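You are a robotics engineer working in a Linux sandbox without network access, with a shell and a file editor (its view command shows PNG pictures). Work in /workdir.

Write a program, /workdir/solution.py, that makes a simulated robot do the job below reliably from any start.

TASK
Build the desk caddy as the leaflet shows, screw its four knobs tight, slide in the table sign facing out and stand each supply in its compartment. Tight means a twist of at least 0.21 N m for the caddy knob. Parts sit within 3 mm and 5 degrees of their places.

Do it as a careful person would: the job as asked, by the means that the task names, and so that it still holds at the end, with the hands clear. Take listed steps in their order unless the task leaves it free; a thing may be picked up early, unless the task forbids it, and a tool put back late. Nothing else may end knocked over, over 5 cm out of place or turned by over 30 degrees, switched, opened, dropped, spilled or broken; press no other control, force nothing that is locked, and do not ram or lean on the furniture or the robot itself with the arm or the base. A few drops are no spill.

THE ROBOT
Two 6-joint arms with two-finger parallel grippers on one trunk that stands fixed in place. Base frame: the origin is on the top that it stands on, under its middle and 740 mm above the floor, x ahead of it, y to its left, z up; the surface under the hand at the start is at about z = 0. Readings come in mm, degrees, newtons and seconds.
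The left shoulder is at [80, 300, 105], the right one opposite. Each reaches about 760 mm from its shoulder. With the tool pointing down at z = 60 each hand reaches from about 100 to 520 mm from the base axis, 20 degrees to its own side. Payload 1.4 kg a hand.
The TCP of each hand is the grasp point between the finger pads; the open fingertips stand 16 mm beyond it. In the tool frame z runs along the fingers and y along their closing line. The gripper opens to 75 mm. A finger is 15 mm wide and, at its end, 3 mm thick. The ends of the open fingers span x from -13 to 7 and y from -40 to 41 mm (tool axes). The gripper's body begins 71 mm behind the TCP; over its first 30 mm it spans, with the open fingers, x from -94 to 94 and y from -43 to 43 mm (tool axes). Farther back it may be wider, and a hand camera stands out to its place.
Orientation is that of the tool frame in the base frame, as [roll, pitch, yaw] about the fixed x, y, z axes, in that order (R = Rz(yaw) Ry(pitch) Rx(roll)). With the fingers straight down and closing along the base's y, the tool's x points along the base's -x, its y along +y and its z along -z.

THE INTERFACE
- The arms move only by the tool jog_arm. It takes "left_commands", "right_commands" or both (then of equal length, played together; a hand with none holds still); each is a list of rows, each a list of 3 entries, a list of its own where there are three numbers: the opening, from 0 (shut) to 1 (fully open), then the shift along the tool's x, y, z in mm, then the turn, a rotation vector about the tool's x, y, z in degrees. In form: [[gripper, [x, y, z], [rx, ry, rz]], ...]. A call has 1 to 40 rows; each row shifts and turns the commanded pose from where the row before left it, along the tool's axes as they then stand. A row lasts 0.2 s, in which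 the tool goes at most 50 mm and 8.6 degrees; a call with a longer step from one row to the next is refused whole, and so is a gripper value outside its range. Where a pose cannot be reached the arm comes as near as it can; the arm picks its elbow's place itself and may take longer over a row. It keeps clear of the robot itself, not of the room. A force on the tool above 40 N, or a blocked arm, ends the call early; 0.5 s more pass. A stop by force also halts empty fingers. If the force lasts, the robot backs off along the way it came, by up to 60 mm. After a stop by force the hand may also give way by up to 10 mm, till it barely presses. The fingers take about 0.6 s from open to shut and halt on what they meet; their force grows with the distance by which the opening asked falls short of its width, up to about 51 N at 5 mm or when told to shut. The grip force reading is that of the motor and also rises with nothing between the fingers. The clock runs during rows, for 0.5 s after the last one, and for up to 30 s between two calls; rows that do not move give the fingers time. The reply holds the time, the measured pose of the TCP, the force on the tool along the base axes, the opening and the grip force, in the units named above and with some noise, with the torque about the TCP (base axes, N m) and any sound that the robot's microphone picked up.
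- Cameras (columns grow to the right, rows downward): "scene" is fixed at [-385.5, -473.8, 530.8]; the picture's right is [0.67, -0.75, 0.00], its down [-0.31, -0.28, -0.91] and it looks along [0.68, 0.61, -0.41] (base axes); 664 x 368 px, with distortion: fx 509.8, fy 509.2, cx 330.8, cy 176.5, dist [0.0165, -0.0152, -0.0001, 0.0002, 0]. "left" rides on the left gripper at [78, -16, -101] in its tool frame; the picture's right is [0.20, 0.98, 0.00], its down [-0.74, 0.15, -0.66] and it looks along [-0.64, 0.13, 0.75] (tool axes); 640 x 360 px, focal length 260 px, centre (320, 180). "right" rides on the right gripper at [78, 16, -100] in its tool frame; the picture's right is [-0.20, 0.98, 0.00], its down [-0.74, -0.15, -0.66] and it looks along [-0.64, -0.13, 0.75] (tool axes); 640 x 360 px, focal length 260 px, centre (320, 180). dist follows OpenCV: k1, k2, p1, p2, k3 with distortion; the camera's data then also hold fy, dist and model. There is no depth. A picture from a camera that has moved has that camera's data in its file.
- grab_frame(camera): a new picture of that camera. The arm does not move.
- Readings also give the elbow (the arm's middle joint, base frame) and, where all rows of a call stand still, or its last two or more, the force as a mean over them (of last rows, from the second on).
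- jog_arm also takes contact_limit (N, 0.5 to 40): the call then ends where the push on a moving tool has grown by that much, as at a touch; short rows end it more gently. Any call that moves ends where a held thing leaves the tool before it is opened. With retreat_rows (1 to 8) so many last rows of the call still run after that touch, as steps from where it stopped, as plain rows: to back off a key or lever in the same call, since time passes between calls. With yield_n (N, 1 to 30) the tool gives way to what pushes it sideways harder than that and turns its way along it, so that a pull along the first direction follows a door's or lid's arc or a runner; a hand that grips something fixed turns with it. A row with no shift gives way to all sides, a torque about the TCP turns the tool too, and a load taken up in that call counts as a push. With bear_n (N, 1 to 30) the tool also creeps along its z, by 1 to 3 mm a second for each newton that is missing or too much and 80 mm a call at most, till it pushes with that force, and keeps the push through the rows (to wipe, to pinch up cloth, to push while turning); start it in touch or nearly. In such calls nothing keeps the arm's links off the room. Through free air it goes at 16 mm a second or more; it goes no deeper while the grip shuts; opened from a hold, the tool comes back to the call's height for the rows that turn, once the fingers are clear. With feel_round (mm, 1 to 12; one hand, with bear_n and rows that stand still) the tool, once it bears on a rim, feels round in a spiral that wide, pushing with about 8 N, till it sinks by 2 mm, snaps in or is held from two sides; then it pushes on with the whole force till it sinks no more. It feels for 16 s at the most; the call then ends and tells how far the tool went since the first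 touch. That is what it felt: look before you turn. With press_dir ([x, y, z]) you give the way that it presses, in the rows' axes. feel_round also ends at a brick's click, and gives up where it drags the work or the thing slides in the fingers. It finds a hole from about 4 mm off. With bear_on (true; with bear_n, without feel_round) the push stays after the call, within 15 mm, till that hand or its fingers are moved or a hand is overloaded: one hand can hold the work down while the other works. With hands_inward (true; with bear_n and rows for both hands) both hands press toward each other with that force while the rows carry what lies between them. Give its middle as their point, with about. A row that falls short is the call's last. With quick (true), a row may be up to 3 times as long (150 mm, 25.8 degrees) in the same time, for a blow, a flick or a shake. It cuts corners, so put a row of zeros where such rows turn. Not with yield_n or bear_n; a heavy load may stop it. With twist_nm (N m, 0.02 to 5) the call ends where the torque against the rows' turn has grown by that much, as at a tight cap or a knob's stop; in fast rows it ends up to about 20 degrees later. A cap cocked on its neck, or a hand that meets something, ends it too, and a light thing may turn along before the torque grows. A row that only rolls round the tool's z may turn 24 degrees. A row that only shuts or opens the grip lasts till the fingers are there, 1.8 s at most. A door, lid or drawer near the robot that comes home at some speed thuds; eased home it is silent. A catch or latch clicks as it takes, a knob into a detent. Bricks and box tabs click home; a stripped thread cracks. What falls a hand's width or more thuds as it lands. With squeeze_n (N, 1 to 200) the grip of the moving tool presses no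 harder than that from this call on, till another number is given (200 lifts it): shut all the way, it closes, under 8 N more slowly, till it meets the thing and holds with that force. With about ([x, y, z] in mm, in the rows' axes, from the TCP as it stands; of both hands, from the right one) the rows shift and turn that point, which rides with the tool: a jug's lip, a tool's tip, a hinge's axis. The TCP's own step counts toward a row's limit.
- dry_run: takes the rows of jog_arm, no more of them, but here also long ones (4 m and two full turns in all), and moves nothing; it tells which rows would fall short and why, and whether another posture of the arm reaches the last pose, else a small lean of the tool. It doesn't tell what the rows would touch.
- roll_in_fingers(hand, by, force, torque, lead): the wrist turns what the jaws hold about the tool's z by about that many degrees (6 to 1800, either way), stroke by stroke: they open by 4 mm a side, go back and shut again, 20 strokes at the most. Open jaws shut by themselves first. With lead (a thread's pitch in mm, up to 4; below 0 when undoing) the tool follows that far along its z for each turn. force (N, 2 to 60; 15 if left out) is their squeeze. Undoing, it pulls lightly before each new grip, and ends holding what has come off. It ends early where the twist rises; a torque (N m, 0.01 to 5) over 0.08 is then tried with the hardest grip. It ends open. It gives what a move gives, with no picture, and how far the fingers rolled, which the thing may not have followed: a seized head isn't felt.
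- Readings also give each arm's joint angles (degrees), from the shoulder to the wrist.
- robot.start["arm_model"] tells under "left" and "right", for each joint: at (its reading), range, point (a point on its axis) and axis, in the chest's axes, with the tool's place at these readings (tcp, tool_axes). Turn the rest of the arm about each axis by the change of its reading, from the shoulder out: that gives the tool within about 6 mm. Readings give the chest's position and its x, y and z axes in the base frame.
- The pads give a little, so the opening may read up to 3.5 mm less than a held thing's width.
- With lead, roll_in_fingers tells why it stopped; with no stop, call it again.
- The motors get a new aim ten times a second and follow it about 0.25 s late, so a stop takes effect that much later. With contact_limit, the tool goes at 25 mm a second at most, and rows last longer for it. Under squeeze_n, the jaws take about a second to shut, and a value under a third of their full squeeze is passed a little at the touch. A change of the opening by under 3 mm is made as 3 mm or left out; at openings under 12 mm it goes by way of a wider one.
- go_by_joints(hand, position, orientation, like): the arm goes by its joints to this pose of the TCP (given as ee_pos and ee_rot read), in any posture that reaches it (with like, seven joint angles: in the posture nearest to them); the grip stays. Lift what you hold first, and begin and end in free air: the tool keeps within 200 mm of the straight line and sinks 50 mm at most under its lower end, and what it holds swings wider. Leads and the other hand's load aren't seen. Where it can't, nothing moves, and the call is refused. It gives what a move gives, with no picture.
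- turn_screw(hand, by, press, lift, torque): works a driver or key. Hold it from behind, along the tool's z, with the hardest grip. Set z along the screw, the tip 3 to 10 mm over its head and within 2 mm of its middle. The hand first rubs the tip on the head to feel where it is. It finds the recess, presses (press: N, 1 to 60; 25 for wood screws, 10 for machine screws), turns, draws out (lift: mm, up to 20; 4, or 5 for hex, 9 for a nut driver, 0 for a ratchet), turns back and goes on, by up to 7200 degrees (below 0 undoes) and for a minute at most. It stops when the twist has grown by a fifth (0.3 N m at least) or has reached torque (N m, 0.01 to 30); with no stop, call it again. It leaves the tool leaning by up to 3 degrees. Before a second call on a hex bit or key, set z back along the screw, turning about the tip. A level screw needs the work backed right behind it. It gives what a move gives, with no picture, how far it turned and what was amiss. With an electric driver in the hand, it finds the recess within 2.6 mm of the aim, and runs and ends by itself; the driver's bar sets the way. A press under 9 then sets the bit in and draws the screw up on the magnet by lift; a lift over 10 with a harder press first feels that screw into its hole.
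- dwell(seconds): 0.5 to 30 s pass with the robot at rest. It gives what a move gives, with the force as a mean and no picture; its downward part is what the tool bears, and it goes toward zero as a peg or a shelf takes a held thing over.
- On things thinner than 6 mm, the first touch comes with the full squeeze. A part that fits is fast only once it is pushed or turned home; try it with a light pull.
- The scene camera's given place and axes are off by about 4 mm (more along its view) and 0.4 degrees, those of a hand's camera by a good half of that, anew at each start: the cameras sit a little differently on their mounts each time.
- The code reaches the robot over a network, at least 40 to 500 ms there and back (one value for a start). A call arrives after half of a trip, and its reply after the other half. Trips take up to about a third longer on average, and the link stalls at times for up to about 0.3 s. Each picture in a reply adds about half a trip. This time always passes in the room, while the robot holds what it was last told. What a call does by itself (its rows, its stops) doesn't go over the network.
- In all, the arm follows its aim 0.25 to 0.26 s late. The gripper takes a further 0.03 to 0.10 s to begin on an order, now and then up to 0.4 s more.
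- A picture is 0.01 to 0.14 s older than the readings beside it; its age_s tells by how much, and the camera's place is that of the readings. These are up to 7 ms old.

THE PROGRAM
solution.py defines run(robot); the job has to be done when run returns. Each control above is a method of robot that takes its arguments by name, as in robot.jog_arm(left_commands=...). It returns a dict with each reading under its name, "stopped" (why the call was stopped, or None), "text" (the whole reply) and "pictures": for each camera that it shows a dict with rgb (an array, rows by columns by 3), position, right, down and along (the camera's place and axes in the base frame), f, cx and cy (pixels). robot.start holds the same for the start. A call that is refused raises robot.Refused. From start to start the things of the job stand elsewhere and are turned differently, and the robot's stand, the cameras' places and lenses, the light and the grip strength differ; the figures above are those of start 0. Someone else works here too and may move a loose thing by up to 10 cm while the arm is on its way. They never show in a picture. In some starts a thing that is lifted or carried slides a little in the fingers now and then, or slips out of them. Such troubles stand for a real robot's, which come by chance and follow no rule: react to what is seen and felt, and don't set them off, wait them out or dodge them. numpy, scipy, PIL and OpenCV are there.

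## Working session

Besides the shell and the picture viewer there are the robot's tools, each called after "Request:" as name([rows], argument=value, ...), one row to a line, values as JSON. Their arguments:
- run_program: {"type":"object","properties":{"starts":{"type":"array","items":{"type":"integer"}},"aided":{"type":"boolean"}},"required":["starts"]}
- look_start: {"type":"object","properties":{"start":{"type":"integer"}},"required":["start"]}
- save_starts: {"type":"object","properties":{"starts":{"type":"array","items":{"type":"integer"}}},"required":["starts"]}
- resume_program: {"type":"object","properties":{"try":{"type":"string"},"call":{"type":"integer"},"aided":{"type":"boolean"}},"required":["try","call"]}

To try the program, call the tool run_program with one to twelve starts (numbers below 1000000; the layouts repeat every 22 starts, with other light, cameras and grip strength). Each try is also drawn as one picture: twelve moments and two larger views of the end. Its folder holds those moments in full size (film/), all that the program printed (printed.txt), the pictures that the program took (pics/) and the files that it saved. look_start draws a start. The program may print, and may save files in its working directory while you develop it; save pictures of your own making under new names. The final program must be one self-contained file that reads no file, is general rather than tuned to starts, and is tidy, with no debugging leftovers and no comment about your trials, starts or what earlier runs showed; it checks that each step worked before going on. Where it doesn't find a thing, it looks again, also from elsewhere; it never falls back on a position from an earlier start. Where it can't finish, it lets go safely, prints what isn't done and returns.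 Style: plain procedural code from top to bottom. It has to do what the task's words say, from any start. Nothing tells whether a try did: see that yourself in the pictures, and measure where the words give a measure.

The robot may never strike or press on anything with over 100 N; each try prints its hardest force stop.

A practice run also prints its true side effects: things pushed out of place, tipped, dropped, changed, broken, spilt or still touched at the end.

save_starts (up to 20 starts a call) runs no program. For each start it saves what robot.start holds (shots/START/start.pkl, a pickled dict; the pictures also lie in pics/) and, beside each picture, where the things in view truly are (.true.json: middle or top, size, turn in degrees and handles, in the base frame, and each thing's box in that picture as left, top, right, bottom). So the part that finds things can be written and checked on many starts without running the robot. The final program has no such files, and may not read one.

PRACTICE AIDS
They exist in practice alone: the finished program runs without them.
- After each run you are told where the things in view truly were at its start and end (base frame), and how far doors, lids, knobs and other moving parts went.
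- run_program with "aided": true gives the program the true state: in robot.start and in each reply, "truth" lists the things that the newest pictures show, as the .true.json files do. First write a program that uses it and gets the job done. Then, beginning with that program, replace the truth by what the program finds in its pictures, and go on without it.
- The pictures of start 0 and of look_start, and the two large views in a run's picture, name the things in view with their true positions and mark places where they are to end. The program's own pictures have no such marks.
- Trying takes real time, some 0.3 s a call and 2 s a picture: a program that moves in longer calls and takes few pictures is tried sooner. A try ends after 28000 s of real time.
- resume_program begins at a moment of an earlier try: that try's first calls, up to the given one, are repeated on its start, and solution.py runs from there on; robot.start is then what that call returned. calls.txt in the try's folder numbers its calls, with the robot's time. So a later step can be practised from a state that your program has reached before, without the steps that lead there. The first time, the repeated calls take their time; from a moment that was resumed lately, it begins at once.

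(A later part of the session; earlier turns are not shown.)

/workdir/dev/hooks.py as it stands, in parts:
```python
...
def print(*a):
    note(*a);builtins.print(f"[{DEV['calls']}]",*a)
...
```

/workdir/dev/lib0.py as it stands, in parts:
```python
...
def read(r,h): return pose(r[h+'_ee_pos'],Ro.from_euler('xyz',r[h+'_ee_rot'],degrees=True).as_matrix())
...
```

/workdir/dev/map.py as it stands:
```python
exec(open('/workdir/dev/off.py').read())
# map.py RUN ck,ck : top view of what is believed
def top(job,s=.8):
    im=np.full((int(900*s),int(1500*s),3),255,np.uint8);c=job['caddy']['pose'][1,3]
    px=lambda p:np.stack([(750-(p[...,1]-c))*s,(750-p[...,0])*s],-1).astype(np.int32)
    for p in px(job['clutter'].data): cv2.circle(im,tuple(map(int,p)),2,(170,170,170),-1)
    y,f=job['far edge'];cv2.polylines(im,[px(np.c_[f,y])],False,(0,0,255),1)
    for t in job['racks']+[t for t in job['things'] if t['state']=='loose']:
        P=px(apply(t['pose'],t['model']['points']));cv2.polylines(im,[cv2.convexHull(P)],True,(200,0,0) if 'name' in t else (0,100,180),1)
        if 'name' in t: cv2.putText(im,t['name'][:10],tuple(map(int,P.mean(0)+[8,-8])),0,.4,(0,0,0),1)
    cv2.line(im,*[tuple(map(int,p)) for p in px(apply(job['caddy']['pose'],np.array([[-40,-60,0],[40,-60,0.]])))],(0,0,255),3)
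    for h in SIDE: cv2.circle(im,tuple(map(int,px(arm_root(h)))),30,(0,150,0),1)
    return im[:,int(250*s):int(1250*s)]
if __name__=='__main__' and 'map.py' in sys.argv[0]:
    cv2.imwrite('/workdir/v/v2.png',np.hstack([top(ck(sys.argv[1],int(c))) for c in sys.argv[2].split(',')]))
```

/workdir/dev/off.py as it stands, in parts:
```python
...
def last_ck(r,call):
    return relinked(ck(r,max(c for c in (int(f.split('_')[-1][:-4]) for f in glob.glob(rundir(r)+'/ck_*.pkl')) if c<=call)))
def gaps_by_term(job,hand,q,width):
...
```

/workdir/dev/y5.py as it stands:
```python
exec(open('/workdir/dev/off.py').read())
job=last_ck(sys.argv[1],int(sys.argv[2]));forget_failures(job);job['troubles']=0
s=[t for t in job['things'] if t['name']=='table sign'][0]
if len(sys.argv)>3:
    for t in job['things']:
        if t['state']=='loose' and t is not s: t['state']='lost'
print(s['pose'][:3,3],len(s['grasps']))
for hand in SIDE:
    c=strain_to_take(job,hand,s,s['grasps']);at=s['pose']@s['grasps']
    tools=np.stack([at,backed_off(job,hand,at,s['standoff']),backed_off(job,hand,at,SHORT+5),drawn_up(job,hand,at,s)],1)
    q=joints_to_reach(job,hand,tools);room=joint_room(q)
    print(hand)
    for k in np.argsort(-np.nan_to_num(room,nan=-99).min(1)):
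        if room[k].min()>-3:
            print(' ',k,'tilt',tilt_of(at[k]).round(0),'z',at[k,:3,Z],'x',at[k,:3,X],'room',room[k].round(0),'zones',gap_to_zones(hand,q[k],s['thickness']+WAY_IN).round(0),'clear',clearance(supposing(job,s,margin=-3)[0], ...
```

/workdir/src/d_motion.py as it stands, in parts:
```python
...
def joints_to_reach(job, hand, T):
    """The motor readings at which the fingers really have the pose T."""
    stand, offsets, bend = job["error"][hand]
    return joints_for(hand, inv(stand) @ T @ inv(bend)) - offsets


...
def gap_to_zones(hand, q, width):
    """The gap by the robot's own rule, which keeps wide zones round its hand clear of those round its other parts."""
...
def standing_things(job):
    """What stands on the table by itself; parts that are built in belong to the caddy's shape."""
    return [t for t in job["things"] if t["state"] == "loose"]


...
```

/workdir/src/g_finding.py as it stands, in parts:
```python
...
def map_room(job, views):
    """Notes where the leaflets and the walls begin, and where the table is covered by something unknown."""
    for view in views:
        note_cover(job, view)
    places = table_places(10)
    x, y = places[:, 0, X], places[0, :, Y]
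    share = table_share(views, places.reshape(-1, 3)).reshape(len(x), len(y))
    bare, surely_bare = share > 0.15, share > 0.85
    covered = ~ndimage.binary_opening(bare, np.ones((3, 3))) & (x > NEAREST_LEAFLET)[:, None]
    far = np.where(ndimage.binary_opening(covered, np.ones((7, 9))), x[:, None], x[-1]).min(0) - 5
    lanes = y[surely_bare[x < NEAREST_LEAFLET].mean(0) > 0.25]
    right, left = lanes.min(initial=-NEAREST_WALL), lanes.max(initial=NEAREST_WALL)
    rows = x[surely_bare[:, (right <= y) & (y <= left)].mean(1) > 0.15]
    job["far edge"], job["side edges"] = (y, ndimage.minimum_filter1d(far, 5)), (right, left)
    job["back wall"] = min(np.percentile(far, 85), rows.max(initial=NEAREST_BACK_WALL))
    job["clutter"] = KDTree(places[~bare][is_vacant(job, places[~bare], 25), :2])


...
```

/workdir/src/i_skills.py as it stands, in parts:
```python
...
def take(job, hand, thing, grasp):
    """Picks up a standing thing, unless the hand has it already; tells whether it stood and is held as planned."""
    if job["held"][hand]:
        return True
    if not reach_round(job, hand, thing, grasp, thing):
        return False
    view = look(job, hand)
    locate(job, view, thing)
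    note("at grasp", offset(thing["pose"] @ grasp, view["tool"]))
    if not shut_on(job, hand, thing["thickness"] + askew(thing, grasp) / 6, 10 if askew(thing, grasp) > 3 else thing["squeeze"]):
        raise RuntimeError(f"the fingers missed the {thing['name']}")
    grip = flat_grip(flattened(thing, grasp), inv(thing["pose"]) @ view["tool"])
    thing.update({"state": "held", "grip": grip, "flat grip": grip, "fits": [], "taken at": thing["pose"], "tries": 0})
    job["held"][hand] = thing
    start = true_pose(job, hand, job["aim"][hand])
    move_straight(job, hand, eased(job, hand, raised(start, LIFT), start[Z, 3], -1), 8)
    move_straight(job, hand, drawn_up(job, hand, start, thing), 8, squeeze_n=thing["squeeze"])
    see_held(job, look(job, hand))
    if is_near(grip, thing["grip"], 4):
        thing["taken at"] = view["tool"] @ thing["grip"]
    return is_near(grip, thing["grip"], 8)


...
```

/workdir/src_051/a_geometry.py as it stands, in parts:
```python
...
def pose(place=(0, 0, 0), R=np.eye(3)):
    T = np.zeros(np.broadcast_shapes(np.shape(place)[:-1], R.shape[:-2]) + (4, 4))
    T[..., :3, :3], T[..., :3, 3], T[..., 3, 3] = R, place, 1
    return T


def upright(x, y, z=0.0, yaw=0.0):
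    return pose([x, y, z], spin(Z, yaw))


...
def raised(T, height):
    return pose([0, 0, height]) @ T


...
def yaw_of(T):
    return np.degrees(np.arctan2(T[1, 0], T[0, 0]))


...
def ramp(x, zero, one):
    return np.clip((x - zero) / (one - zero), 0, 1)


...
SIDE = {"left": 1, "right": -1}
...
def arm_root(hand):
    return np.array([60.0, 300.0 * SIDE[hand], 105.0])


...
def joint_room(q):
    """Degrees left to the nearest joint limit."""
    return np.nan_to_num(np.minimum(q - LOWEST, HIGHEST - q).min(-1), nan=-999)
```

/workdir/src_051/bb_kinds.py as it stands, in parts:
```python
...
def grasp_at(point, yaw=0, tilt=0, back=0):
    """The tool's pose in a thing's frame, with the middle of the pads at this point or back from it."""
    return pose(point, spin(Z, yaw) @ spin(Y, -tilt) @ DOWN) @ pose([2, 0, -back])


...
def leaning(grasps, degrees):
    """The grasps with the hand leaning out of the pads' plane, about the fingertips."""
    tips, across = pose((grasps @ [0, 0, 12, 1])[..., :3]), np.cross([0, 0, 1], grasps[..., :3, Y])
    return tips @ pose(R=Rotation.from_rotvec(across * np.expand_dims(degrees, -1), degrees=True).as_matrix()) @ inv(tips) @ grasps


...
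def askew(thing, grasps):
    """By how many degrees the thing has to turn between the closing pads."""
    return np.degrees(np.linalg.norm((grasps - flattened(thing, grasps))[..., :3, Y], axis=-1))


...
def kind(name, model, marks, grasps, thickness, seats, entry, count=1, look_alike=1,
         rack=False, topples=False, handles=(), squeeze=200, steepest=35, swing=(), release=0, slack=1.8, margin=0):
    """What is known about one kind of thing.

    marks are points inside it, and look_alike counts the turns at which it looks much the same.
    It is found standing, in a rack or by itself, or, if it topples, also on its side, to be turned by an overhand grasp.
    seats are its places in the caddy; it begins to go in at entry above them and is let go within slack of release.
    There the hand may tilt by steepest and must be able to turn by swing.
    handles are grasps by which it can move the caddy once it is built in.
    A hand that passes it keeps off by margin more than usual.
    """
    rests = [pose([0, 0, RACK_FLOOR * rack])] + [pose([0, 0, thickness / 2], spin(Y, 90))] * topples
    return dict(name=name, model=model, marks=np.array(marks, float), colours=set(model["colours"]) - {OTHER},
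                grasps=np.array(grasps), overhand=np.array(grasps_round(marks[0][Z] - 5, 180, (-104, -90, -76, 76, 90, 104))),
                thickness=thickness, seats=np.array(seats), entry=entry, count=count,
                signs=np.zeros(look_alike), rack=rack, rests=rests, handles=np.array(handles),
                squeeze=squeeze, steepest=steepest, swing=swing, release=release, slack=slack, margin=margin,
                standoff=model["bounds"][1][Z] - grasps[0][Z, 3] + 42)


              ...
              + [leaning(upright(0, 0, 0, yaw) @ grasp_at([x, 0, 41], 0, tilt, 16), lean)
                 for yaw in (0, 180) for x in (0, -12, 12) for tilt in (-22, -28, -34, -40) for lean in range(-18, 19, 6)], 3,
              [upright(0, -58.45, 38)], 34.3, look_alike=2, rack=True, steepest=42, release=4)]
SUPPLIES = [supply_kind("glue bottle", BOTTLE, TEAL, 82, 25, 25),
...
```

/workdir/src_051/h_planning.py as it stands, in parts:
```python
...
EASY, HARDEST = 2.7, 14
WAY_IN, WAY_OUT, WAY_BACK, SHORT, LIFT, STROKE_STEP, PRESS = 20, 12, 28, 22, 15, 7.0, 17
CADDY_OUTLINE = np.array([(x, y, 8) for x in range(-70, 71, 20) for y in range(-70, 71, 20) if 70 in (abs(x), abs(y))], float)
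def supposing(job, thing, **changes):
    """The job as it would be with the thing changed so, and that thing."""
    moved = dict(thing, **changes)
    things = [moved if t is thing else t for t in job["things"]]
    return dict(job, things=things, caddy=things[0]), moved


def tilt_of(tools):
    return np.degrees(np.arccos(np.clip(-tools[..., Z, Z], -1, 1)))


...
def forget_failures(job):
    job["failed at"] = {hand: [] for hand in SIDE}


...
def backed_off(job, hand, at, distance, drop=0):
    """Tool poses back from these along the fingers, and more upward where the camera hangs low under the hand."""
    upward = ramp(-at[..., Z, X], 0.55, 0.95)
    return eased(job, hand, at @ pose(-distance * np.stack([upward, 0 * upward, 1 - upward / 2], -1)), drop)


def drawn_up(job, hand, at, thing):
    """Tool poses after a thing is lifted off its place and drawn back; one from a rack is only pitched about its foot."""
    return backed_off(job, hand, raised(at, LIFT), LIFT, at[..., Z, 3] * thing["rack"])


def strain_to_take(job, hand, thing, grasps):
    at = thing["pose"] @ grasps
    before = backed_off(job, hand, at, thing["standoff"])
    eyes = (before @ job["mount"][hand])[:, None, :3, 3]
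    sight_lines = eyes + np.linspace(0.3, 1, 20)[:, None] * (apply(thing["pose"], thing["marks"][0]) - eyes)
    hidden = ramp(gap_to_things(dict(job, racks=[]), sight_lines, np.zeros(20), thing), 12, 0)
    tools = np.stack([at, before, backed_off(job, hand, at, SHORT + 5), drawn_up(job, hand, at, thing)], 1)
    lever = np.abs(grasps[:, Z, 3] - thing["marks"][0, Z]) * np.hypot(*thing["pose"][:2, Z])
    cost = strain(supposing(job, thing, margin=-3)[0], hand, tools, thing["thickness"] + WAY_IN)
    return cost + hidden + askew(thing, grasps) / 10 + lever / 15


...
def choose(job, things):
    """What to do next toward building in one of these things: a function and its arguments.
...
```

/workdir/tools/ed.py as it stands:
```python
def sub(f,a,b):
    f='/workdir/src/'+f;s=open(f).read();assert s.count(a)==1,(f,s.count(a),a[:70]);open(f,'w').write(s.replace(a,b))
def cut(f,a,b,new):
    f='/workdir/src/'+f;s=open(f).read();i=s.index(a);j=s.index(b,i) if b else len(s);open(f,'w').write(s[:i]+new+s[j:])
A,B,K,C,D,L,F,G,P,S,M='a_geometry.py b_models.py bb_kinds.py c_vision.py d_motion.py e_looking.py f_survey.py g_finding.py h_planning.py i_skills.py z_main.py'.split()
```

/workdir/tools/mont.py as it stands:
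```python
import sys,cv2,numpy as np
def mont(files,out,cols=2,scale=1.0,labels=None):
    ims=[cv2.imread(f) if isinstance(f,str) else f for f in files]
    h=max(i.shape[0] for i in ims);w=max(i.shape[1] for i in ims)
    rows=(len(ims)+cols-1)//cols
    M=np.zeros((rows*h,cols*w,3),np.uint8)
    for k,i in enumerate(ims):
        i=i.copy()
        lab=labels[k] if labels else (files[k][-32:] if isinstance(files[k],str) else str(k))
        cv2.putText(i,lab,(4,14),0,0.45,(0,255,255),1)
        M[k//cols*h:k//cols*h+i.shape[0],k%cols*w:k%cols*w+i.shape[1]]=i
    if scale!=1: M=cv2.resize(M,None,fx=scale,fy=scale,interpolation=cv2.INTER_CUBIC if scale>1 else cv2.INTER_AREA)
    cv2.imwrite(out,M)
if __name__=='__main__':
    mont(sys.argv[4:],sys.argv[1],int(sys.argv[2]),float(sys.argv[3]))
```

```bash
cd /workdir && cat > /tmp/e1.py <<'EOF'
exec(open('/workdir/tools/ed.py').read())
sub(G,"share > 0.15, share > 0.85\n","share > 0.15, share > 0.85 * np.percentile(share, 90)\n")
EOF
python3 /tmp/e1.py; ls runs | tail -32; grep -n "^SIGN" -A4 src/b_models.py; ls runs/051_start414/ck* | tr '\n' ' ' | sed 's/runs.051_start414.//g'; python3 dev/y5.py 051_start414 1067 | cut -c1-170 | head -40
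```

```text
045_start351
046_start347
047_start347
048_start272
048_start284
049_start352
049_start354
049_start356
049_start359
049_start360
049_start363
049_start364
049_start368
050_start374
050_start377
050_start379
050_start387
050_start389
050_start390
050_start392
050_start393
051_start397
051_start398
051_start399
051_start405
051_start409
051_start412
051_start414
051_start416
052_start18
053_start18
054_start18
96:SIGN = make_model([(-24, 24, -1.4, 1.5, 0, 50, WOOD), (-23, 23, -1.5, -1.4, 1, 37, WHITE), (-23, 23, -1.5, -1.4, 37, 49, BLACK)], step=2.0)
97-KNOB = make_model(cylinders=[(0, 0, 13.8, 0, 11, BLACK), (0, 0, 11.5, 11, 14.3, BLACK)], step=2.0)
98-CRAYONS = make_model(cylinders=[(0, 0, 20.2, 0, 84, ORANGE), (0, 0, 20.5, 84, 102, ORANGE)])
99-STICK = make_model(cylinders=[(0, 0, 14.6, 0, 12.5, WHITE), (0, 0, 15, 12.5, 110, PURPLE)])
100-PENCILS = make_model(cylinders=[(0, 0, 17.2, 0, 94, BLACK), (0, 0, 17.5, 94, 112, BLACK)])
ck_1067.pkl ck_1081.pkl ck_1095.pkl ck_1098.pkl ck_1125.pkl ck_1126.pkl ck_1152.pkl ck_1156.pkl ck_1160.pkl ck_1161.pkl ck_1165.pkl ck_1169.pkl ck_1173.pkl ck_1177.pkl ck_1181.pkl ck_1185.pkl ck_1215.pkl ck_1230.pkl ck_1234.pkl ck_1238.pkl ck_1242.pkl ck_1246.pkl ck_1250.pkl ck_1254.pkl ck_1255.pkl ck_1259.pkl ck_1263.pkl ck_1267.pkl ck_1271.pkl ck_1275.pkl ck_1279.pkl ck_1283.pkl ck_1296.pkl ck_1309.pkl ck_1313.pkl ck_1317.pkl ck_1321.pkl ck_1325.pkl ck_1329.pkl ck_1333.pkl ck_1346.pkl ck_1359.pkl ck_1371.pkl ck_1374.pkl ck_1401.pkl ck_1405.pkl ck_1410.pkl ck_1415.pkl ck_1426.pkl ck_1437.pkl ck_144.pkl ck_1441.pkl ck_161.pkl ck_177.pkl ck_194.pkl ck_212.pkl ck_225.pkl ck_240.pkl ck_262.pkl ck_294.pkl ck_307.pkl ck_322.pkl ck_340.pkl ck_355.pkl ck_371.pkl ck_386.pkl ck_402.pkl ck_417.pkl ck_439.pkl ck_452.pkl ck_467.pkl ck_485.pkl ck_503.pkl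 ck_521.pkl ck_538.pkl ck_556.pkl ck_573.pkl ck_588.pkl ck_659.pkl ck_677.pkl ck_694.pkl ck_770.pkl ck_786.pkl ck_801.pkl ck_881.pkl ck_907.pkl ck_922.pkl ck_937.pkl ck_950.pkl [138.87 294.73   5.  ] 176
left
  89 tilt 40.0 z [-0.08  0.64 -0.76] x [0.07 0.77 0.64] room [8. 6. 6. 6.] zones [ 0. 15.  9. -2.] clear [-29. -15. -18. -17.] inf
  82 tilt 34.0 z [-0.08  0.56 -0.82] x [0.06 0.83 0.56] room [7. 6. 6. 6.] zones [-2. 13.  8. -2.] clear [-23.  -6. -22. -10.] inf
  171 tilt 40.0 z [-0.08 -0.64 -0.76] x [ 0.06 -0.77  0.64] room [7. 6. 6. 6.] zones [ 0. 17. 11.  0.] clear [-15.   6. -13.  -2.] inf
  88 tilt 40.0 z [ 0.    0.64 -0.77] x [0.01 0.77 0.64] room [7. 6. 7. 6.] zones [-8.  9. -0. -3.] clear [-27. -16. -19. -19.] inf
  90 tilt 41.0 z [-0.15  0.64 -0.75] x [0.14 0.77 0.63] room [9. 6. 7. 6.] zones [ 3. 19. 12. -0.] clear [-25. -13. -18. -11.] inf
  75 tilt 29.0 z [-0.09  0.47 -0.88] x [0.06 0.88 0.47] room [6. 6. 7. 6.] zones [-5. 12.  6. -4.] clear [-21.   5. -16.  -6.] inf
  170 tilt 41.0 z [-0.16 -0.64 -0.75] x [ 0.13 -0.77  0.63] room [8. 6. 6. 6.] zones [ 4. 20. 14.  2.] clear [-18.  10. -13.   0.] inf
  83 tilt 36.0 z [-0.17  0.56 -0.81] x [0.12 0.83 0.55] room [8. 6. 6. 6.] zones [ 2. 17. 10. -0.] clear [-22.  -5. -18.  -2.] inf
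  164 tilt 34.0 z [-0.09 -0.56 -0.82] x [ 0.05 -0.83  0.56] room [6. 7. 7. 6.] zones [-2. 14.  9. -1.] clear [-12.  12.  -6.  -3.] inf
  87 tilt 40.0 z [ 0.08  0.64 -0.76] x [-0.06  0.77  0.64] room [6. 6. 7. 6.] zones [-19.  -4. -12. -11.] clear [-28. -15. -20. -22.] inf
  163 tilt 36.0 z [-0.18 -0.56 -0.81] x [ 0.11 -0.83  0.55] room [7. 6. 6. 6.] zones [ 2. 18. 13.  3.] clear [-12.  16.  -1.   1.] inf
  81 tilt 34.0 z [ 0.    0.56 -0.83] x [0.01 0.83 0.56] room [6. 6. 7. 6.] zones [-6.  9.  1. -3.] clear [-25.  -8. -24. -14.] inf
  172 tilt 40.0 z [-0.   -0.64 -0.77] x [-0.01 -0.77  0.64] room [6. 7. 7. 6.] zones [-3. 12.  7. -2.] clear [-14.   7. -13.  -4.] inf
  34 tilt 41.0 z [-0.15  0.64 -0.75] x [0.14 0.77 0.63] room [7. 5. 6. 6.] zones [-4. 12.  6. -3.] clear [-27.  -7. -20. -13.] inf
  33 tilt 40.0 z [-0.08  0.64 -0.76] x [0.07 0.77 0.64] room [5. 6. 6. 6.] zones [-7.  9.  4. -7.] clear [-29. -10. -18. -18.] inf
  114 tilt 41.0 z [-0.16 -0.64 -0.75] x [ 0.13 -0.77  0.63] room [5. 5. 6. 6.] zones [-2. 14.  9.  0.] clear [-17.  12. -13.  -2.] inf
  76 tilt 30.0 z [-0.18  0.47 -0.86] x [0.1  0.88 0.46] room [7. 5. 6. 5.] zones [-0. 16.  9.  1.] clear [-18.   4. -14.  -1.] inf
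  68 tilt 23.0 z [-0.09  0.38 -0.92] x [0.05 0.93 0.37] room [5. 6. 7. 6.] zones [-7. 10.  4. -2.] clear [-20.   8.  -8.  -4.] inf
  156 tilt 30.0 z [-0.19 -0.47 -0.86] x [ 0.09 -0.88  0.46] room [6. 5. 6. 5.] zones [ 0. 16. 11.  4.] clear [-8. 14.  8.  2.] inf
  27 tilt 36.0 z [-0.17  0.56 -0.81] x [0.12 0.83 0.55] room [6. 5. 6. 5.] zones [-5. 11.  5. -2.] clear [-24.   1. -18.  -4.] inf
  157 tilt 29.0 z [-0.1  -0.47 -0.88] x [ 0.04 -0.88  0.47] room [5. 6. 7. 6.] zones [-4. 12.  6. -1.] clear [-10.  10.   4.  -3.] inf
  107 tilt 36.0 z [-0.18 -0.56 -0.81] x [ 0.11 -0.83  0.55] room [5. 5. 6. 5.] zones [-4. 13.  8.  1.] clear [-13.  11.   1.  -1.] inf
  86 tilt 41.0 z [ 0.16  0.64 -0.75] x [-0.13  0.77  0.63] room [5. 7. 8. 6.] zones [-28. -15. -21. -21.] clear [-30. -17. -23. -25.] inf
  169 tilt 43.0 z [-0.24 -0.64 -0.73] x [ 0.19 -0.77  0.61] room [9. 5. 6. 5.] zones [ 8. 22. 17.  6.] clear [-21.  11.  -3.   4.] inf
  69 tilt 25.0 z [-0.19  0.38 -0.91] x [0.08 0.93 0.37] room [7. 5. 6. 5.] zones [-2. 15.  8.  1.] clear [-17.  13.  -6.  -1.] inf
  26 tilt 34.0 z [-0.08  0.56 -0.82] x [0.06 0.83 0.56] room [5. 6. 6. 6.] zones [-10.   8.   2.  -8.] clear [-26.   0. -23. -10.] inf
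  91 tilt 43.0 z [-0.23  0.64 -0.73] x [0.2  0.76 0.61] room [10.  5.  6.  5.] zones [ 5. 22. 15.  1.] clear [-23.  -9. -15.  -7.] inf
  74 tilt 28.0 z [ 0.    0.47 -0.88] x [0.01 0.88 0.47] room [5. 7. 7. 6.] zones [-9.  6.  1. -4.] clear [-21.   3. -14.  -7.] inf
  173 tilt 40.0 z [ 0.08 -0.64 -0.76] x [-0.07 -0.77  0.64] room [4. 6. 7. 6.] zones [-6.  8.  4. -3.] clear [-16.   5. -13.  -5.] inf
  165 tilt 34.0 z [-0.   -0.56 -0.83] x [-0.01 -0.83  0.56] room [4. 6. 7. 6.] zones [-6.  9.  4. -3.] clear [-13.   7.  -4.  -5.] inf
  20 tilt 30.0 z [-0.18  0.47 -0.86] x [0.1  0.88 0.46] room [5. 4. 6. 5.] zones [-6. 10.  5. -1.] clear [-24.   8.  -8.  -3.] inf
  84 tilt 38.0 z [-0.25  0.56 -0.79] x [0.18 0.83 0.53] room [9. 4. 6. 5.] zones [ 6. 20. 14.  1.] clear [-20.  -3. -12.  -2.] inf
  80 tilt 34.0 z [ 0.09  0.56 -0.82] x [-0.05  0.83  0.56] room [4. 6. 7. 6.] zones [-17.  -3. -12.  -9.] clear [-27.  -6. -22. -17.] inf
  62 tilt 41.0 z [-0.15  0.64 -0.75] x [0.14 0.77 0.63] room [4. 5. 6. 5.] zones [-10.   7.   2.  -5.] clear [-29.  -1. -17. -10.] inf
  162 tilt 38.0 z [-0.26 -0.56 -0.79] x [ 0.17 -0.83  0.53] room [8. 4. 6. 5.] zones [ 6. 20. 16.  6.] clear [-13.  18.   8.   4.] inf
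  149 tilt 25.0 z [-0.2  -0.37 -0.91] x [ 0.07 -0.93  0.37] room [6. 4. 6. 5.] zones [-1. 14. 10.  5.] clear [-3. 12.  8.  3.] inf
  113 tilt 43.0 z [-0.24 -0.64 -0.73] x [ 0.19 -0.77  0.61] room [7. 4. 6. 5.] zones [ 2. 17. 13.  5.] clear [-17.  15.  -1.   3.] inf
  35 tilt 43.0 z [-0.23  0.64 -0.73] x [0.2  0.76 0.61] room [8. 4. 6. 5.] zones [ 0. 15. 10. -0.] clear [-27.  -7. -12. -10.] inf
```

```bash
cd /workdir && cat > dev/y10.py <<'EOF'
exec(open('/workdir/dev/off.py').read())
job=last_ck(sys.argv[1],int(sys.argv[2]));forget_failures(job);job['troubles']=0
s=[t for t in job['things'] if t['name']=='table sign'][0]
print(s['pose'][:3,3],yaw_of(s['pose']),[(t['name'],t['pose'][:2,3].round()) for t in standing_things(job) if np.linalg.norm((t['pose']-s['pose'])[:2,3])<200])
hand=min(SIDE,key=lambda h:np.linalg.norm(arm_root(h)-s['pose'][:3,3]))
J=supposing(job,s,margin=-3)[0]
for W in (15,):
  for yaw in (0,180):
    for x in (12,17,-12,-17):
      for tilt in (-15,-22,-28,-34,-40):
        for lean in (-12,-6,0,6,12):
          g=leaning(upright(0,0,0,yaw)@grasp_at([x,0,41],0,tilt,16),lean);at=s['pose']@g;q=joints_to_reach(job,hand,at)
          z=gap_to_zones(hand,q,W)
          if joint_room(q)>1 and z>-1: print(W,'yaw',yaw,'x',x,'tilt',tilt,'lean',lean,'room',joint_room(q).round(0),'zones',z.round(0),[tuple(o) for o in gaps_by_term(J,hand,q,W)[:3]])
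EOF
python3 dev/y10.py 051_start414 1067 | cut -c1-200; python3 dev/map.py 051_start414 1067,1081
```

```text
[138.87 294.73   5.  ] -90.40480355259533 [('caddy', array([137., 476.])), ('crayon tube', array([147., 196.])), ('table sign', array([139., 295.]))]
15 yaw 0 x 12 tilt -15 lean 12 room 6.0 zones -1.0 [(-11.2, 'hand', 15, 'crayon tube'), (3.7, 'hand', 18, 'table sign'), (27.3, 'hand', 0, 'rack')]
15 yaw 0 x 12 tilt -22 lean 12 room 7.0 zones 1.0 [(-15.6, 'hand', 32, 'crayon tube'), (3.8, 'hand', 18, 'table sign'), (27.8, 'hand', 0, 'rack')]
15 yaw 0 x 12 tilt -28 lean 12 room 7.0 zones 3.0 [(-16.6, 'hand', 15, 'crayon tube'), (3.9, 'hand', 18, 'table sign'), (22.0, 'self')]
15 yaw 0 x 12 tilt -34 lean 6 room 7.0 zones 1.0 [(-21.3, 'hand', 12, 'crayon tube'), (4.3, 'hand', 18, 'table sign'), (4.4, 'self')]
15 yaw 0 x 12 tilt -34 lean 12 room 8.0 zones 5.0 [(-19.8, 'hand', 12, 'crayon tube'), (4.0, 'hand', 18, 'table sign'), (16.6, 'self')]
15 yaw 0 x 12 tilt -40 lean 6 room 8.0 zones 3.0 [(-24.3, 'hand', 37, 'crayon tube'), (0.1, 'self'), (4.3, 'hand', 17, 'table sign')]
15 yaw 0 x 12 tilt -40 lean 12 room 9.0 zones 7.0 [(-22.6, 'hand', 12, 'crayon tube'), (4.1, 'hand', 17, 'table sign'), (12.2, 'self')]
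15 yaw 0 x 17 tilt -15 lean 12 room 7.0 zones 2.0 [(-12.6, 'hand', 15, 'crayon tube'), (3.7, 'hand', 18, 'table sign'), (27.3, 'hand', 0, 'rack')]
15 yaw 0 x 17 tilt -22 lean 12 room 7.0 zones 4.0 [(-15.6, 'hand', 32, 'crayon tube'), (3.8, 'hand', 18, 'table sign'), (27.0, 'self')]
15 yaw 0 x 17 tilt -28 lean 6 room 7.0 zones 1.0 [(-16.8, 'hand', 12, 'crayon tube'), (4.3, 'hand', 18, 'table sign'), (8.7, 'self')]
15 yaw 0 x 17 tilt -28 lean 12 room 8.0 zones 6.0 [(-18.7, 'hand', 12, 'crayon tube'), (3.9, 'hand', 18, 'table sign'), (21.0, 'self')]
15 yaw 0 x 17 tilt -34 lean 6 room 8.0 zones 4.0 [(-24.3, 'hand', 12, 'crayon tube'), (4.0, 'self'), (4.4, 'hand', 17, 'table sign')]
15 yaw 0 x 17 tilt -34 lean 12 room 9.0 zones 8.0 [(-22.4, 'hand', 12, 'crayon tube'), (4.1, 'hand', 17, 'table sign'), (16.1, 'self')]
15 yaw 0 x 17 tilt -40 lean 6 room 9.0 zones 4.0 [(-25.8, 'hand', 12, 'crayon tube'), (0.2, 'self'), (4.3, 'hand', 17, 'table sign')]
15 yaw 0 x 17 tilt -40 lean 12 room 10.0 zones 6.0 [(-24.5, 'hand', 12, 'crayon tube'), (4.1, 'hand', 17, 'table sign'), (12.0, 'self')]
15 yaw 180 x 12 tilt -15 lean -12 room 5.0 zones 1.0 [(-1.9, 'hand', 33, 'caddy'), (3.7, 'hand', 1, 'table sign'), (25.9, 'column')]
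15 yaw 180 x 12 tilt -22 lean -12 room 6.0 zones 2.0 [(-5.5, 'hand', 33, 'caddy'), (3.8, 'hand', 1, 'table sign'), (27.8, 'column')]
15 yaw 180 x 12 tilt -28 lean -12 room 6.0 zones 4.0 [(-11.4, 'hand', 33, 'caddy'), (3.9, 'hand', 1, 'table sign'), (28.1, 'hand', 17, 'rack')]
15 yaw 180 x 12 tilt -28 lean -6 room 5.0 zones -1.0 [(-13.1, 'hand', 33, 'caddy'), (4.2, 'hand', 1, 'table sign'), (24.6, 'column')]
15 yaw 180 x 12 tilt -34 lean -12 room 7.0 zones 5.0 [(-14.7, 'hand', 33, 'caddy'), (4.0, 'hand', 1, 'table sign'), (28.0, 'hand', 20, 'rack')]
15 yaw 180 x 12 tilt -34 lean -6 room 6.0 zones 1.0 [(-15.4, 'hand', 33, 'caddy'), (4.3, 'hand', 1, 'table sign'), (27.3, 'column')]
15 yaw 180 x 12 tilt -40 lean -12 room 8.0 zones 7.0 [(-17.7, 'hand', 34, 'caddy'), (4.1, 'hand', 0, 'table sign'), (25.9, 'hand', 20, 'rack')]
15 yaw 180 x 12 tilt -40 lean -6 room 7.0 zones 4.0 [(-16.3, 'hand', 32, 'caddy'), (4.3, 'hand', 0, 'table sign'), (26.9, 'hand', 20, 'rack')]
15 yaw 180 x 12 tilt -40 lean 0 room 6.0 zones -0.0 [(-17.4, 'hand', 32, 'caddy'), (4.5, 'hand', 0, 'table sign'), (23.1, 'self')]
15 yaw 180 x 17 tilt -15 lean -12 room 6.0 zones 2.0 [(-0.6, 'hand', 33, 'caddy'), (3.7, 'hand', 1, 'table sign'), (27.3, 'hand', 17, 'rack')]
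15 yaw 180 x 17 tilt -22 lean -12 room 6.0 zones 4.0 [(-6.9, 'hand', 32, 'caddy'), (3.8, 'hand', 1, 'table sign'), (27.8, 'hand', 17, 'rack')]
15 yaw 180 x 17 tilt -22 lean -6 room 5.0 zones -1.0 [(-8.6, 'hand', 32, 'caddy'), (4.2, 'hand', 1, 'table sign'), (24.4, 'column')]
15 yaw 180 x 17 tilt -28 lean -12 room 7.0 zones 6.0 [(-14.4, 'hand', 33, 'caddy'), (3.9, 'hand', 1, 'table sign'), (28.1, 'hand', 17, 'rack')]
15 yaw 180 x 17 tilt -28 lean -6 room 6.0 zones 2.0 [(-14.6, 'hand', 33, 'caddy'), (4.3, 'hand', 1, 'table sign'), (27.0, 'column')]
15 yaw 180 x 17 tilt -34 lean -12 room 8.0 zones 8.0 [(-15.4, 'hand', 33, 'caddy'), (4.1, 'hand', 0, 'table sign'), (28.3, 'hand', 20, 'rack')]
15 yaw 180 x 17 tilt -34 lean -6 room 7.0 zones 4.0 [(-15.7, 'hand', 16, 'caddy'), (4.4, 'hand', 0, 'table sign'), (29.3, 'hand', 20, 'rack')]
15 yaw 180 x 17 tilt -34 lean 0 room 5.0 zones 0.0 [(-16.5, 'hand', 16, 'caddy'), (4.5, 'hand', 0, 'table sign'), (25.8, 'column')]
15 yaw 180 x 17 tilt -40 lean -12 room 9.0 zones 10.0 [(-17.5, 'hand', 34, 'caddy'), (4.1, 'hand', 0, 'table sign'), (26.4, 'hand', 20, 'rack')]
15 yaw 180 x 17 tilt -40 lean -6 room 8.0 zones 7.0 [(-15.4, 'hand', 16, 'caddy'), (4.3, 'hand', 0, 'table sign'), (27.4, 'hand', 20, 'rack')]
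15 yaw 180 x 17 tilt -40 lean 0 room 7.0 zones 3.0 [(-15.8, 'hand', 32, 'caddy'), (4.5, 'hand', 17, 'table sign'), (22.9, 'self')]
15 yaw 180 x 17 tilt -40 lean 6 room 6.0 zones -0.0 [(-16.6, 'hand', 29, 'caddy'), (4.3, 'hand', 17, 'table sign'), (9.3, 'self')]
```

View /workdir/v/v2.png

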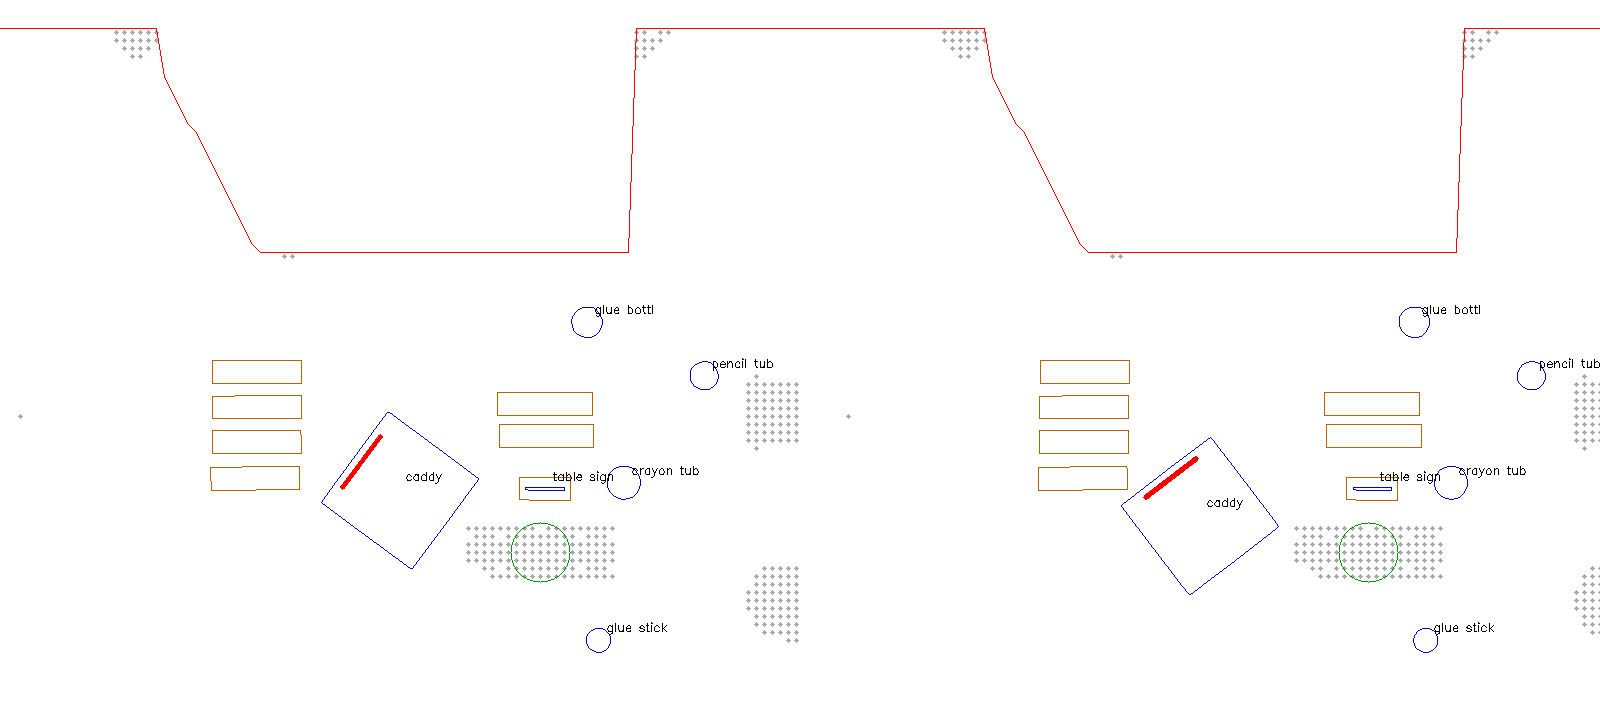

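```bash
cd /workdir && cat > dev/y11.py <<'EOF'
exec(open('/workdir/dev/off.py').read())
for r,c in (('051_start414',1067),('050_start392',1164),('044_start328',1100)):
  job=last_ck(r,c);forget_failures(job);job['troubles']=0
  s=[t for t in job['things'] if t['name']=='table sign'][0]
  print(r,s['pose'][:3,3],yaw_of(s['pose']).round(),s['state'],job['hands'])
  for hand in job['hands']:
    out=(s['pose'][:3,3]-arm_root(hand))*[1,1,0];print(hand,'dist',np.linalg.norm(out).round());out/=np.linalg.norm(out)
    for yaw in (0,180):
     for x in (17,):
      for tilt in (-22,-34,-40,-46):
        for lean in (-6,0,6):
          g=leaning(upright(0,0,0,yaw)@grasp_at([x,0,41],0,tilt,16),lean);at=s['pose']@g
          P=np.array([at,raised(at,8),raised(at,15),pose(10*out)@raised(at,20),pose(20*out)@raised(at,25),drawn_up(job,hand,at,s),pose(20*out)@drawn_up(job,hand,at,s)])
          q=joints_to_reach(job,hand,P);z=gap_to_zones(hand,q,5)
          if joint_room(q[0])>1 and z[0]>-1: print('  yaw',yaw,'x',x,'tilt',tilt,'lean',lean,'room',joint_room(q).round(0),'zones',z.round(0))
EOF
python3 dev/y11.py | cut -c1-200; grep -h "choice.*sign" runs/050_start392/notes.txt runs/044_start328/notes.txt runs/051_start414/notes.txt | cut -c1-150 | head -20
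```

```text
051_start414 [138.87 294.73   5.  ] -90.0 loose ['left', 'right']
left dist 79.0
  yaw 0 x 17 tilt -22 lean 6 room [6. 7. 9. 8. 8. 6. 8.] zones [ 3.  4.  6. 15. 24.  8. 25.]
  yaw 0 x 17 tilt -34 lean 6 room [8. 9. 8. 7. 7. 6. 7.] zones [ 8.  8.  9. 16. 24.  9. 26.]
  yaw 0 x 17 tilt -40 lean 6 room [ 9. 10.  8.  7.  6.  6.  8.] zones [ 4.  5.  7. 17. 24.  8. 25.]
  yaw 0 x 17 tilt -46 lean 6 room [10.  9.  7.  6.  5.  6.  7.] zones [ 2.  3.  5. 14. 23.  9. 25.]
  yaw 180 x 17 tilt -22 lean -6 room [5. 6. 8. 8. 8. 6. 8.] zones [ 3.  5.  7. 16. 24. 10. 26.]
  yaw 180 x 17 tilt -34 lean -6 room [7. 8. 8. 8. 7. 6. 8.] zones [ 8.  9. 10. 18. 25. 10. 24.]
  yaw 180 x 17 tilt -34 lean 0 room [5. 7. 8. 8. 8. 6. 8.] zones [ 4.  5.  6. 14. 21.  8. 24.]
  yaw 180 x 17 tilt -34 lean 6 room [4. 5. 7. 8. 8. 6. 8.] zones [ 0.  1.  2.  9. 16.  7. 21.]
  yaw 180 x 17 tilt -40 lean -6 room [8. 9. 8. 7. 6. 6. 8.] zones [11. 11. 12. 18. 26. 10. 25.]
  yaw 180 x 17 tilt -40 lean 0 room [7. 8. 8. 8. 7. 6. 7.] zones [ 7.  7.  8. 15. 22. 10. 25.]
  yaw 180 x 17 tilt -40 lean 6 room [6. 7. 7. 8. 8. 6. 8.] zones [ 4.  4.  4. 12. 18.  6. 20.]
  yaw 180 x 17 tilt -46 lean -6 room [9. 9. 8. 7. 6. 6. 8.] zones [13. 13. 13. 19. 26. 11. 26.]
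  yaw 180 x 17 tilt -46 lean 0 room [8. 9. 8. 7. 6. 6. 8.] zones [10. 10. 10. 16. 23.  9. 24.]
  yaw 180 x 17 tilt -46 lean 6 room [7. 8. 8. 8. 7. 6. 7.] zones [ 7.  7.  7. 14. 20.  9. 22.]
right dist 600.0
050_start392 [141.68 292.97   5.  ] -90.0 loose ['left', 'right']
left dist 82.0
  yaw 0 x 17 tilt -22 lean 0 room [ 5.  6.  8. 10.  9.  7.  9.] zones [ 1.  2.  4. 14. 23.  9. 25.]
  yaw 0 x 17 tilt -22 lean 6 room [6. 8. 9. 9. 8. 6. 8.] zones [ 6.  7.  9. 18. 27. 14. 30.]
  yaw 0 x 17 tilt -34 lean 6 room [ 8. 10.  9.  8.  7.  6.  8.] zones [ 8.  9. 11. 19. 27. 12. 29.]
  yaw 0 x 17 tilt -40 lean 6 room [10. 10.  8.  7.  6.  6.  7.] zones [ 5.  6.  8. 17. 27. 13. 29.]
  yaw 0 x 17 tilt -46 lean 6 room [11.  9.  8.  6.  5.  6.  7.] zones [ 3.  4.  6. 15. 25. 13. 29.]
  yaw 180 x 17 tilt -22 lean -6 room [5. 7. 8. 8. 8. 6. 8.] zones [ 5.  7.  9. 17. 25. 12. 27.]
  yaw 180 x 17 tilt -34 lean -6 room [7. 8. 9. 8. 7. 6. 8.] zones [10. 11. 12. 19. 27. 12. 28.]
  yaw 180 x 17 tilt -34 lean 0 room [6. 7. 8. 9. 8. 6. 7.] zones [ 6.  6.  7. 15. 22. 12. 27.]
  yaw 180 x 17 tilt -34 lean 6 room [4. 6. 7. 8. 9. 6. 8.] zones [ 2.  2.  3. 10. 17.  8. 22.]
  yaw 180 x 17 tilt -40 lean -6 room [8. 9. 8. 7. 7. 6. 7.] zones [13. 13. 13. 20. 27. 13. 29.]
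  yaw 180 x 17 tilt -40 lean 0 room [7. 8. 9. 8. 7. 6. 8.] zones [ 9.  9. 10. 17. 23. 11. 26.]
  yaw 180 x 17 tilt -40 lean 6 room [6. 7. 8. 9. 8. 6. 8.] zones [ 6.  5.  6. 13. 19. 10. 24.]
  yaw 180 x 17 tilt -46 lean -6 room [ 9. 10.  8.  7.  6.  6.  7.] zones [15. 15. 15. 21. 27. 15. 30.]
  yaw 180 x 17 tilt -46 lean 0 room [8. 9. 9. 8. 7. 6. 7.] zones [12. 12. 12. 18. 25. 13. 27.]
  yaw 180 x 17 tilt -46 lean 6 room [7. 8. 9. 8. 8. 7. 8.] zones [ 9.  9.  9. 16. 21. 10. 24.]
right dist 599.0
044_start328 [ 140.41 -305.23    5.  ] -90.0 loose ['left', 'right']
left dist 611.0
right dist 81.0
  yaw 0 x 17 tilt -22 lean 0 room [6. 7. 8. 9. 8. 6. 8.] zones [ 4.  5.  7. 17. 25.  8. 25.]
  yaw 0 x 17 tilt -22 lean 6 room [7. 9. 8. 8. 7. 5. 8.] zones [ 9. 10. 12. 20. 29. 11. 29.]
  yaw 0 x 17 tilt -34 lean -6 room [7. 8. 9. 8. 8. 6. 8.] zones [ 6.  7.  8. 16. 23.  6. 22.]
  yaw 0 x 17 tilt -34 lean 0 room [8. 9. 8. 7. 7. 6. 8.] zones [10. 11. 11. 19. 27.  8. 25.]
  yaw 0 x 17 tilt -34 lean 6 room [9. 9. 7. 6. 6. 6. 8.] zones [15. 15. 14. 22. 30. 10. 26.]
  yaw 0 x 17 tilt -40 lean -6 room [8. 9. 8. 7. 7. 6. 8.] zones [10. 10. 10. 17. 25.  8. 24.]
  yaw 0 x 17 tilt -40 lean 0 room [9. 9. 7. 7. 6. 6. 8.] zones [14. 14. 13. 20. 28. 10. 26.]
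  yaw 0 x 17 tilt -40 lean 6 room [10.  8.  7.  6.  5.  7.  8.] zones [17. 17. 16. 23. 31. 10. 27.]
  yaw 0 x 17 tilt -46 lean -6 room [10.  9.  7.  6.  6.  7.  8.] zones [14. 14. 12. 19. 26.  8. 24.]
  yaw 0 x 17 tilt -46 lean 0 room [11.  9.  7.  6.  5.  6.  7.] zones [15. 17. 15. 21. 29. 11. 28.]
  yaw 0 x 17 tilt -46 lean 6 room [10.  8.  6.  5.  4.  7.  8.] zones [16. 18. 17. 24. 31. 11. 28.]
  yaw 180 x 17 tilt -22 lean -6 room [6. 8. 8. 7. 7. 5. 7.] zones [ 8.  9. 11. 19. 26. 10. 23.]
  yaw 180 x 17 tilt -22 lean 0 room [5. 6. 7. 8. 8. 5. 8.] zones [ 2.  4.  6. 16. 22.  6. 18.]
  yaw 180 x 17 tilt -34 lean -6 room [8. 9. 7. 6. 6. 6. 8.] zones [12. 13. 13. 21. 29.  7. 20.]
  yaw 180 x 17 tilt -34 lean 0 room [7. 8. 8. 7. 7. 6. 9.] zones [ 6.  7. 10. 17. 25.  3. 15.]
  yaw 180 x 17 tilt -40 lean -6 room [9. 9. 7. 6. 5. 6. 8.] zones [14. 15. 14. 21. 29.  9. 22.]
  yaw 180 x 17 tilt -40 lean 0 room [8. 9. 7. 7. 6. 6. 8.] zones [ 2.  4.  6. 16. 26.  7. 21.]
  yaw 180 x 17 tilt -46 lean -6 room [10.  8.  6.  5.  4.  6.  8.] zones [11. 13. 15. 22. 30. 11. 23.]
  yaw 180 x 17 tilt -46 lean 0 room [9. 9. 7. 6. 5. 6. 8.] zones [-1.  1.  3. 13. 23.  8. 24.]
[1191 1929s] choice building_plans build left table sign 24.92 [  0.   -58.45  38.  ] -180.0
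[1195 1933s] choice building_plans build left table sign 32.89 [  0.   -58.45  38.  ] -180.0
[1205 1944s] choice building_plans build left table sign 24.92 [  0.   -58.45  38.  ] -180.0
[1209 1946s] choice building_plans build left table sign 32.89 [  0.   -58.45  38.  ] -180.0
[1219 1957s] choice building_plans build left table sign 28.14 [  0.   -58.45  38.  ] -180.0
[1223 1959s] choice building_plans build left table sign 28.14 [  0.   -58.45  38.  ] -180.0
[1227 1961s] choice building_plans build left table sign 28.14 [  0.   -58.45  38.  ] -180.0
[1231 1963s] choice building_plans build left table sign 28.14 [  0.   -58.45  38.  ] -180.0
[1235 1965s] choice building_plans build left table sign 28.14 [  0.   -58.45  38.  ] -180.0
[1239 1968s] choice building_plans build left table sign 28.14 [  0.   -58.45  38.  ] -180.0
[1243 1970s] choice building_plans build left table sign 28.14 [  0.   -58.45  38.  ] -180.0
[1247 1972s] choice building_plans build left table sign 28.14 [  0.   -58.45  38.  ] -180.0
[1251 1974s] choice building_plans build left table sign 28.14 [  0.   -58.45  38.  ] -180.0
[1255 1976s] choice building_plans build left table sign 28.14 [  0.   -58.45  38.  ] -180.0
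[1259 1978s] choice building_plans build left table sign 28.14 [  0.   -58.45  38.  ] -180.0
[1263 1980s] choice building_plans build left table sign 28.14 [  0.   -58.45  38.  ] -180.0
[1267 1982s] choice building_plans build left table sign 28.14 [  0.   -58.45  38.  ] -180.0
[1271 1984s] choice building_plans build left table sign 28.14 [  0.   -58.45  38.  ] -180.0
[1275 1986s] choice building_plans build left table sign 28.14 [  0.   -58.45  38.  ] -180.0
[1279 1989s] choice building_plans build left table sign 28.14 [  0.   -58.45  38.  ] -180.0
```

```bash
cd /workdir && cat > /tmp/e1.py <<'EOF'
exec(open('/workdir/tools/ed.py').read())
sub(K,"slack=1.8, margin=0):","slack=1.8, margin=0, way_in=20):")
sub(K,"    A hand that passes it keeps off by margin more than usual.\n","    A hand that passes it keeps off by margin more than usual; one that takes it comes opened by way_in more than it is thick.\n")
sub(K,"thickness=thickness, seats=","thickness=thickness, opening=thickness + way_in, seats=")
sub(K,"for x in (0, -12, 12) for tilt in (-22, -28, -34, -40) for lean in range(-18, 19, 6)], 3,","for x in (0, 10, 17) for tilt in (-22, -28, -34, -40) for lean in range(-10, 11, 5)], 3,")
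sub(K,"steepest=42, release=4)]","steepest=42, release=4, way_in=11)]")
sub(P,"WAY_IN, WAY_OUT, WAY_BACK, SHORT, LIFT, STROKE_STEP, PRESS = 20, 12,","WAY_OUT, WAY_BACK, SHORT, LIFT, STROKE_STEP, PRESS = 12,")
import re
for f in (P,S):
    s=open('/workdir/src/'+f).read();s=re.sub(r'(\w+)\["thickness"\] \+ WAY_IN',r'\1["opening"]',s);open('/workdir/src/'+f,'w').write(s)
sub(P,'''    """Tool poses after a thing is lifted off its place and drawn back; one from a rack is only pitched about its foot."""
    return backed_off(job, hand, raised(at, LIFT), LIFT, at[..., Z, 3] * thing["rack"])
''','''    """Tool poses after a thing is lifted and drawn back, away from the arm's root; one from a rack is only pitched about its foot."""
    out = (thing["pose"][:3, 3] - arm_root(hand)) * [1, 1, 0]
    away = pose(out / 4 * ramp(np.linalg.norm(out), 120, 90))
    return backed_off(job, hand, away @ raised(at, LIFT), LIFT, at[..., Z, 3] * thing["rack"])
''')
sub(P,"askew(thing, grasps) / 10 + lever / 15",'askew(thing, grasps) / (4 if thing["rack"] else 10) + lever / 15')
sub(S,"10 if askew(thing, grasp) > 3 else","10 if askew(thing, grasp) > 6 else")
EOF
python3 /tmp/e1.py; grep -n WAY_IN src/*.py dev/*.py | cut -c1-100 | head; cat > dev/y12.py <<'EOF'
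exec(open('/workdir/dev/off.py').read())
import time
for r,c in [a.split(':') for a in sys.argv[1:]]:
    job=last_ck(r,int(c));forget_failures(job);job['troubles']=0
    s=[t for t in job['things'] if t['name']=='table sign'][0]
    print('---',r,c)
    for k in range(5):
        t0=time.time()
        try: action,plan=choose(job,[s])
        except RuntimeError as e: print('ERR',e);job['troubles']+=1;s['state']='loose';continue
        print('    time',round(time.time()-t0))
        if action is slide_caddy: job['caddy']['pose']=plan[3]
        elif action is relay: plan[1]['pose']=plan[3]
        else:
            hand,_,g,seat=plan;at=s['pose']@g;q=joints_to_reach(job,hand,np.array([at,drawn_up(job,hand,at,s)]))
            print('    grasp',g[:3,3],'tilt',tilt_of(g).round(),'askew',askew(s,g).round(),'zones',gap_to_zones(hand,q,14),'room',joint_room(q));break
EOF
python3 dev/y12.py 051_start414:1067 050_start392:1164 044_start328:1100 | cut -c1-200
```

```text
dev/t12.py:17:        G=terms(job,hand,q[m].reshape(-1,6),t['thickness']+WAY_IN);A=np.stack(list(G.v
dev/t13.py:15:        G=terms(job,hand,q[m].reshape(-1,6),t['thickness']+WAY_IN);G['room']=(G['room'
dev/t14.py:6:G=terms(job,hand,q[m].reshape(-1,6),t['thickness']+WAY_IN);G['room']=(G['room']+2)*3;A=
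dev/t15.py:6:G=terms(job,hand,q[m].reshape(-1,6),t['thickness']+WAY_IN);G['room']=(G['room']+2)*3;A=
dev/t17.py:13:        G=terms(J,hand,q[m].reshape(-1,6),t['thickness']+WAY_IN);G['room']=(G['room']+
dev/x3.py:14:    g,h=clearance(j2,hand,q[n],s['thickness']+WAY_IN)
dev/x3.py:16:for g,n,k,r in sorted(res)[::-1][:12]: print(round(g,1),n,k,round(r,1),round(float(tilt
dev/y5.py:15:            print(' ',k,'tilt',tilt_of(at[k]).round(0),'z',at[k,:3,Z],'x',at[k,:3,X],'r
--- 051_start414 1067
direct table sign inf
choice clearing_plans slide_caddy left yellow wall 10.0 [ 66.72 510.98   0.24] -36.41
    time 24
direct table sign 5.5
choice building_plans build left table sign 34.32 [  0.   -58.45  38.  ] -180.0
    time 3
    grasp [-24.29   0.87  55.35] tilt 34.0 askew 5.0 zones [ 3.77 24.59] room [6.41 6.39]
--- 050_start392 1164
direct table sign inf
choice clearing_plans slide_caddy left yellow wall 10.0 [146.87 497.55   0.29] -88.86
    time 28
direct table sign 7.2
choice building_plans build left table sign 28.41 [  0.   -58.45  38.  ] -180.0
    time 5
    grasp [-22.75   0.92  56.03] tilt 28.0 askew 5.0 zones [ 3.16 25.84] room [5.71 7.19]
--- 044_start328 1100
direct table sign inf
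choice clearing_plans slide_caddy right yellow wall 10.0 [ 207.55 -119.27   -0.95] -46.97
    time 7
direct table sign 6.48
choice building_plans slide_caddy right yellow wall 10.0 [ 242.55 -119.27   -0.95] -76.97
    time 5
direct table sign 4.05
choice building_plans build right table sign 34.0 [  0.   -58.45  38.  ] 0.0
    time 0
    grasp [-24.29   0.    55.38] tilt 34.0 askew 0.0 zones [ 4.09 22.75] room [6.53 6.65]
```

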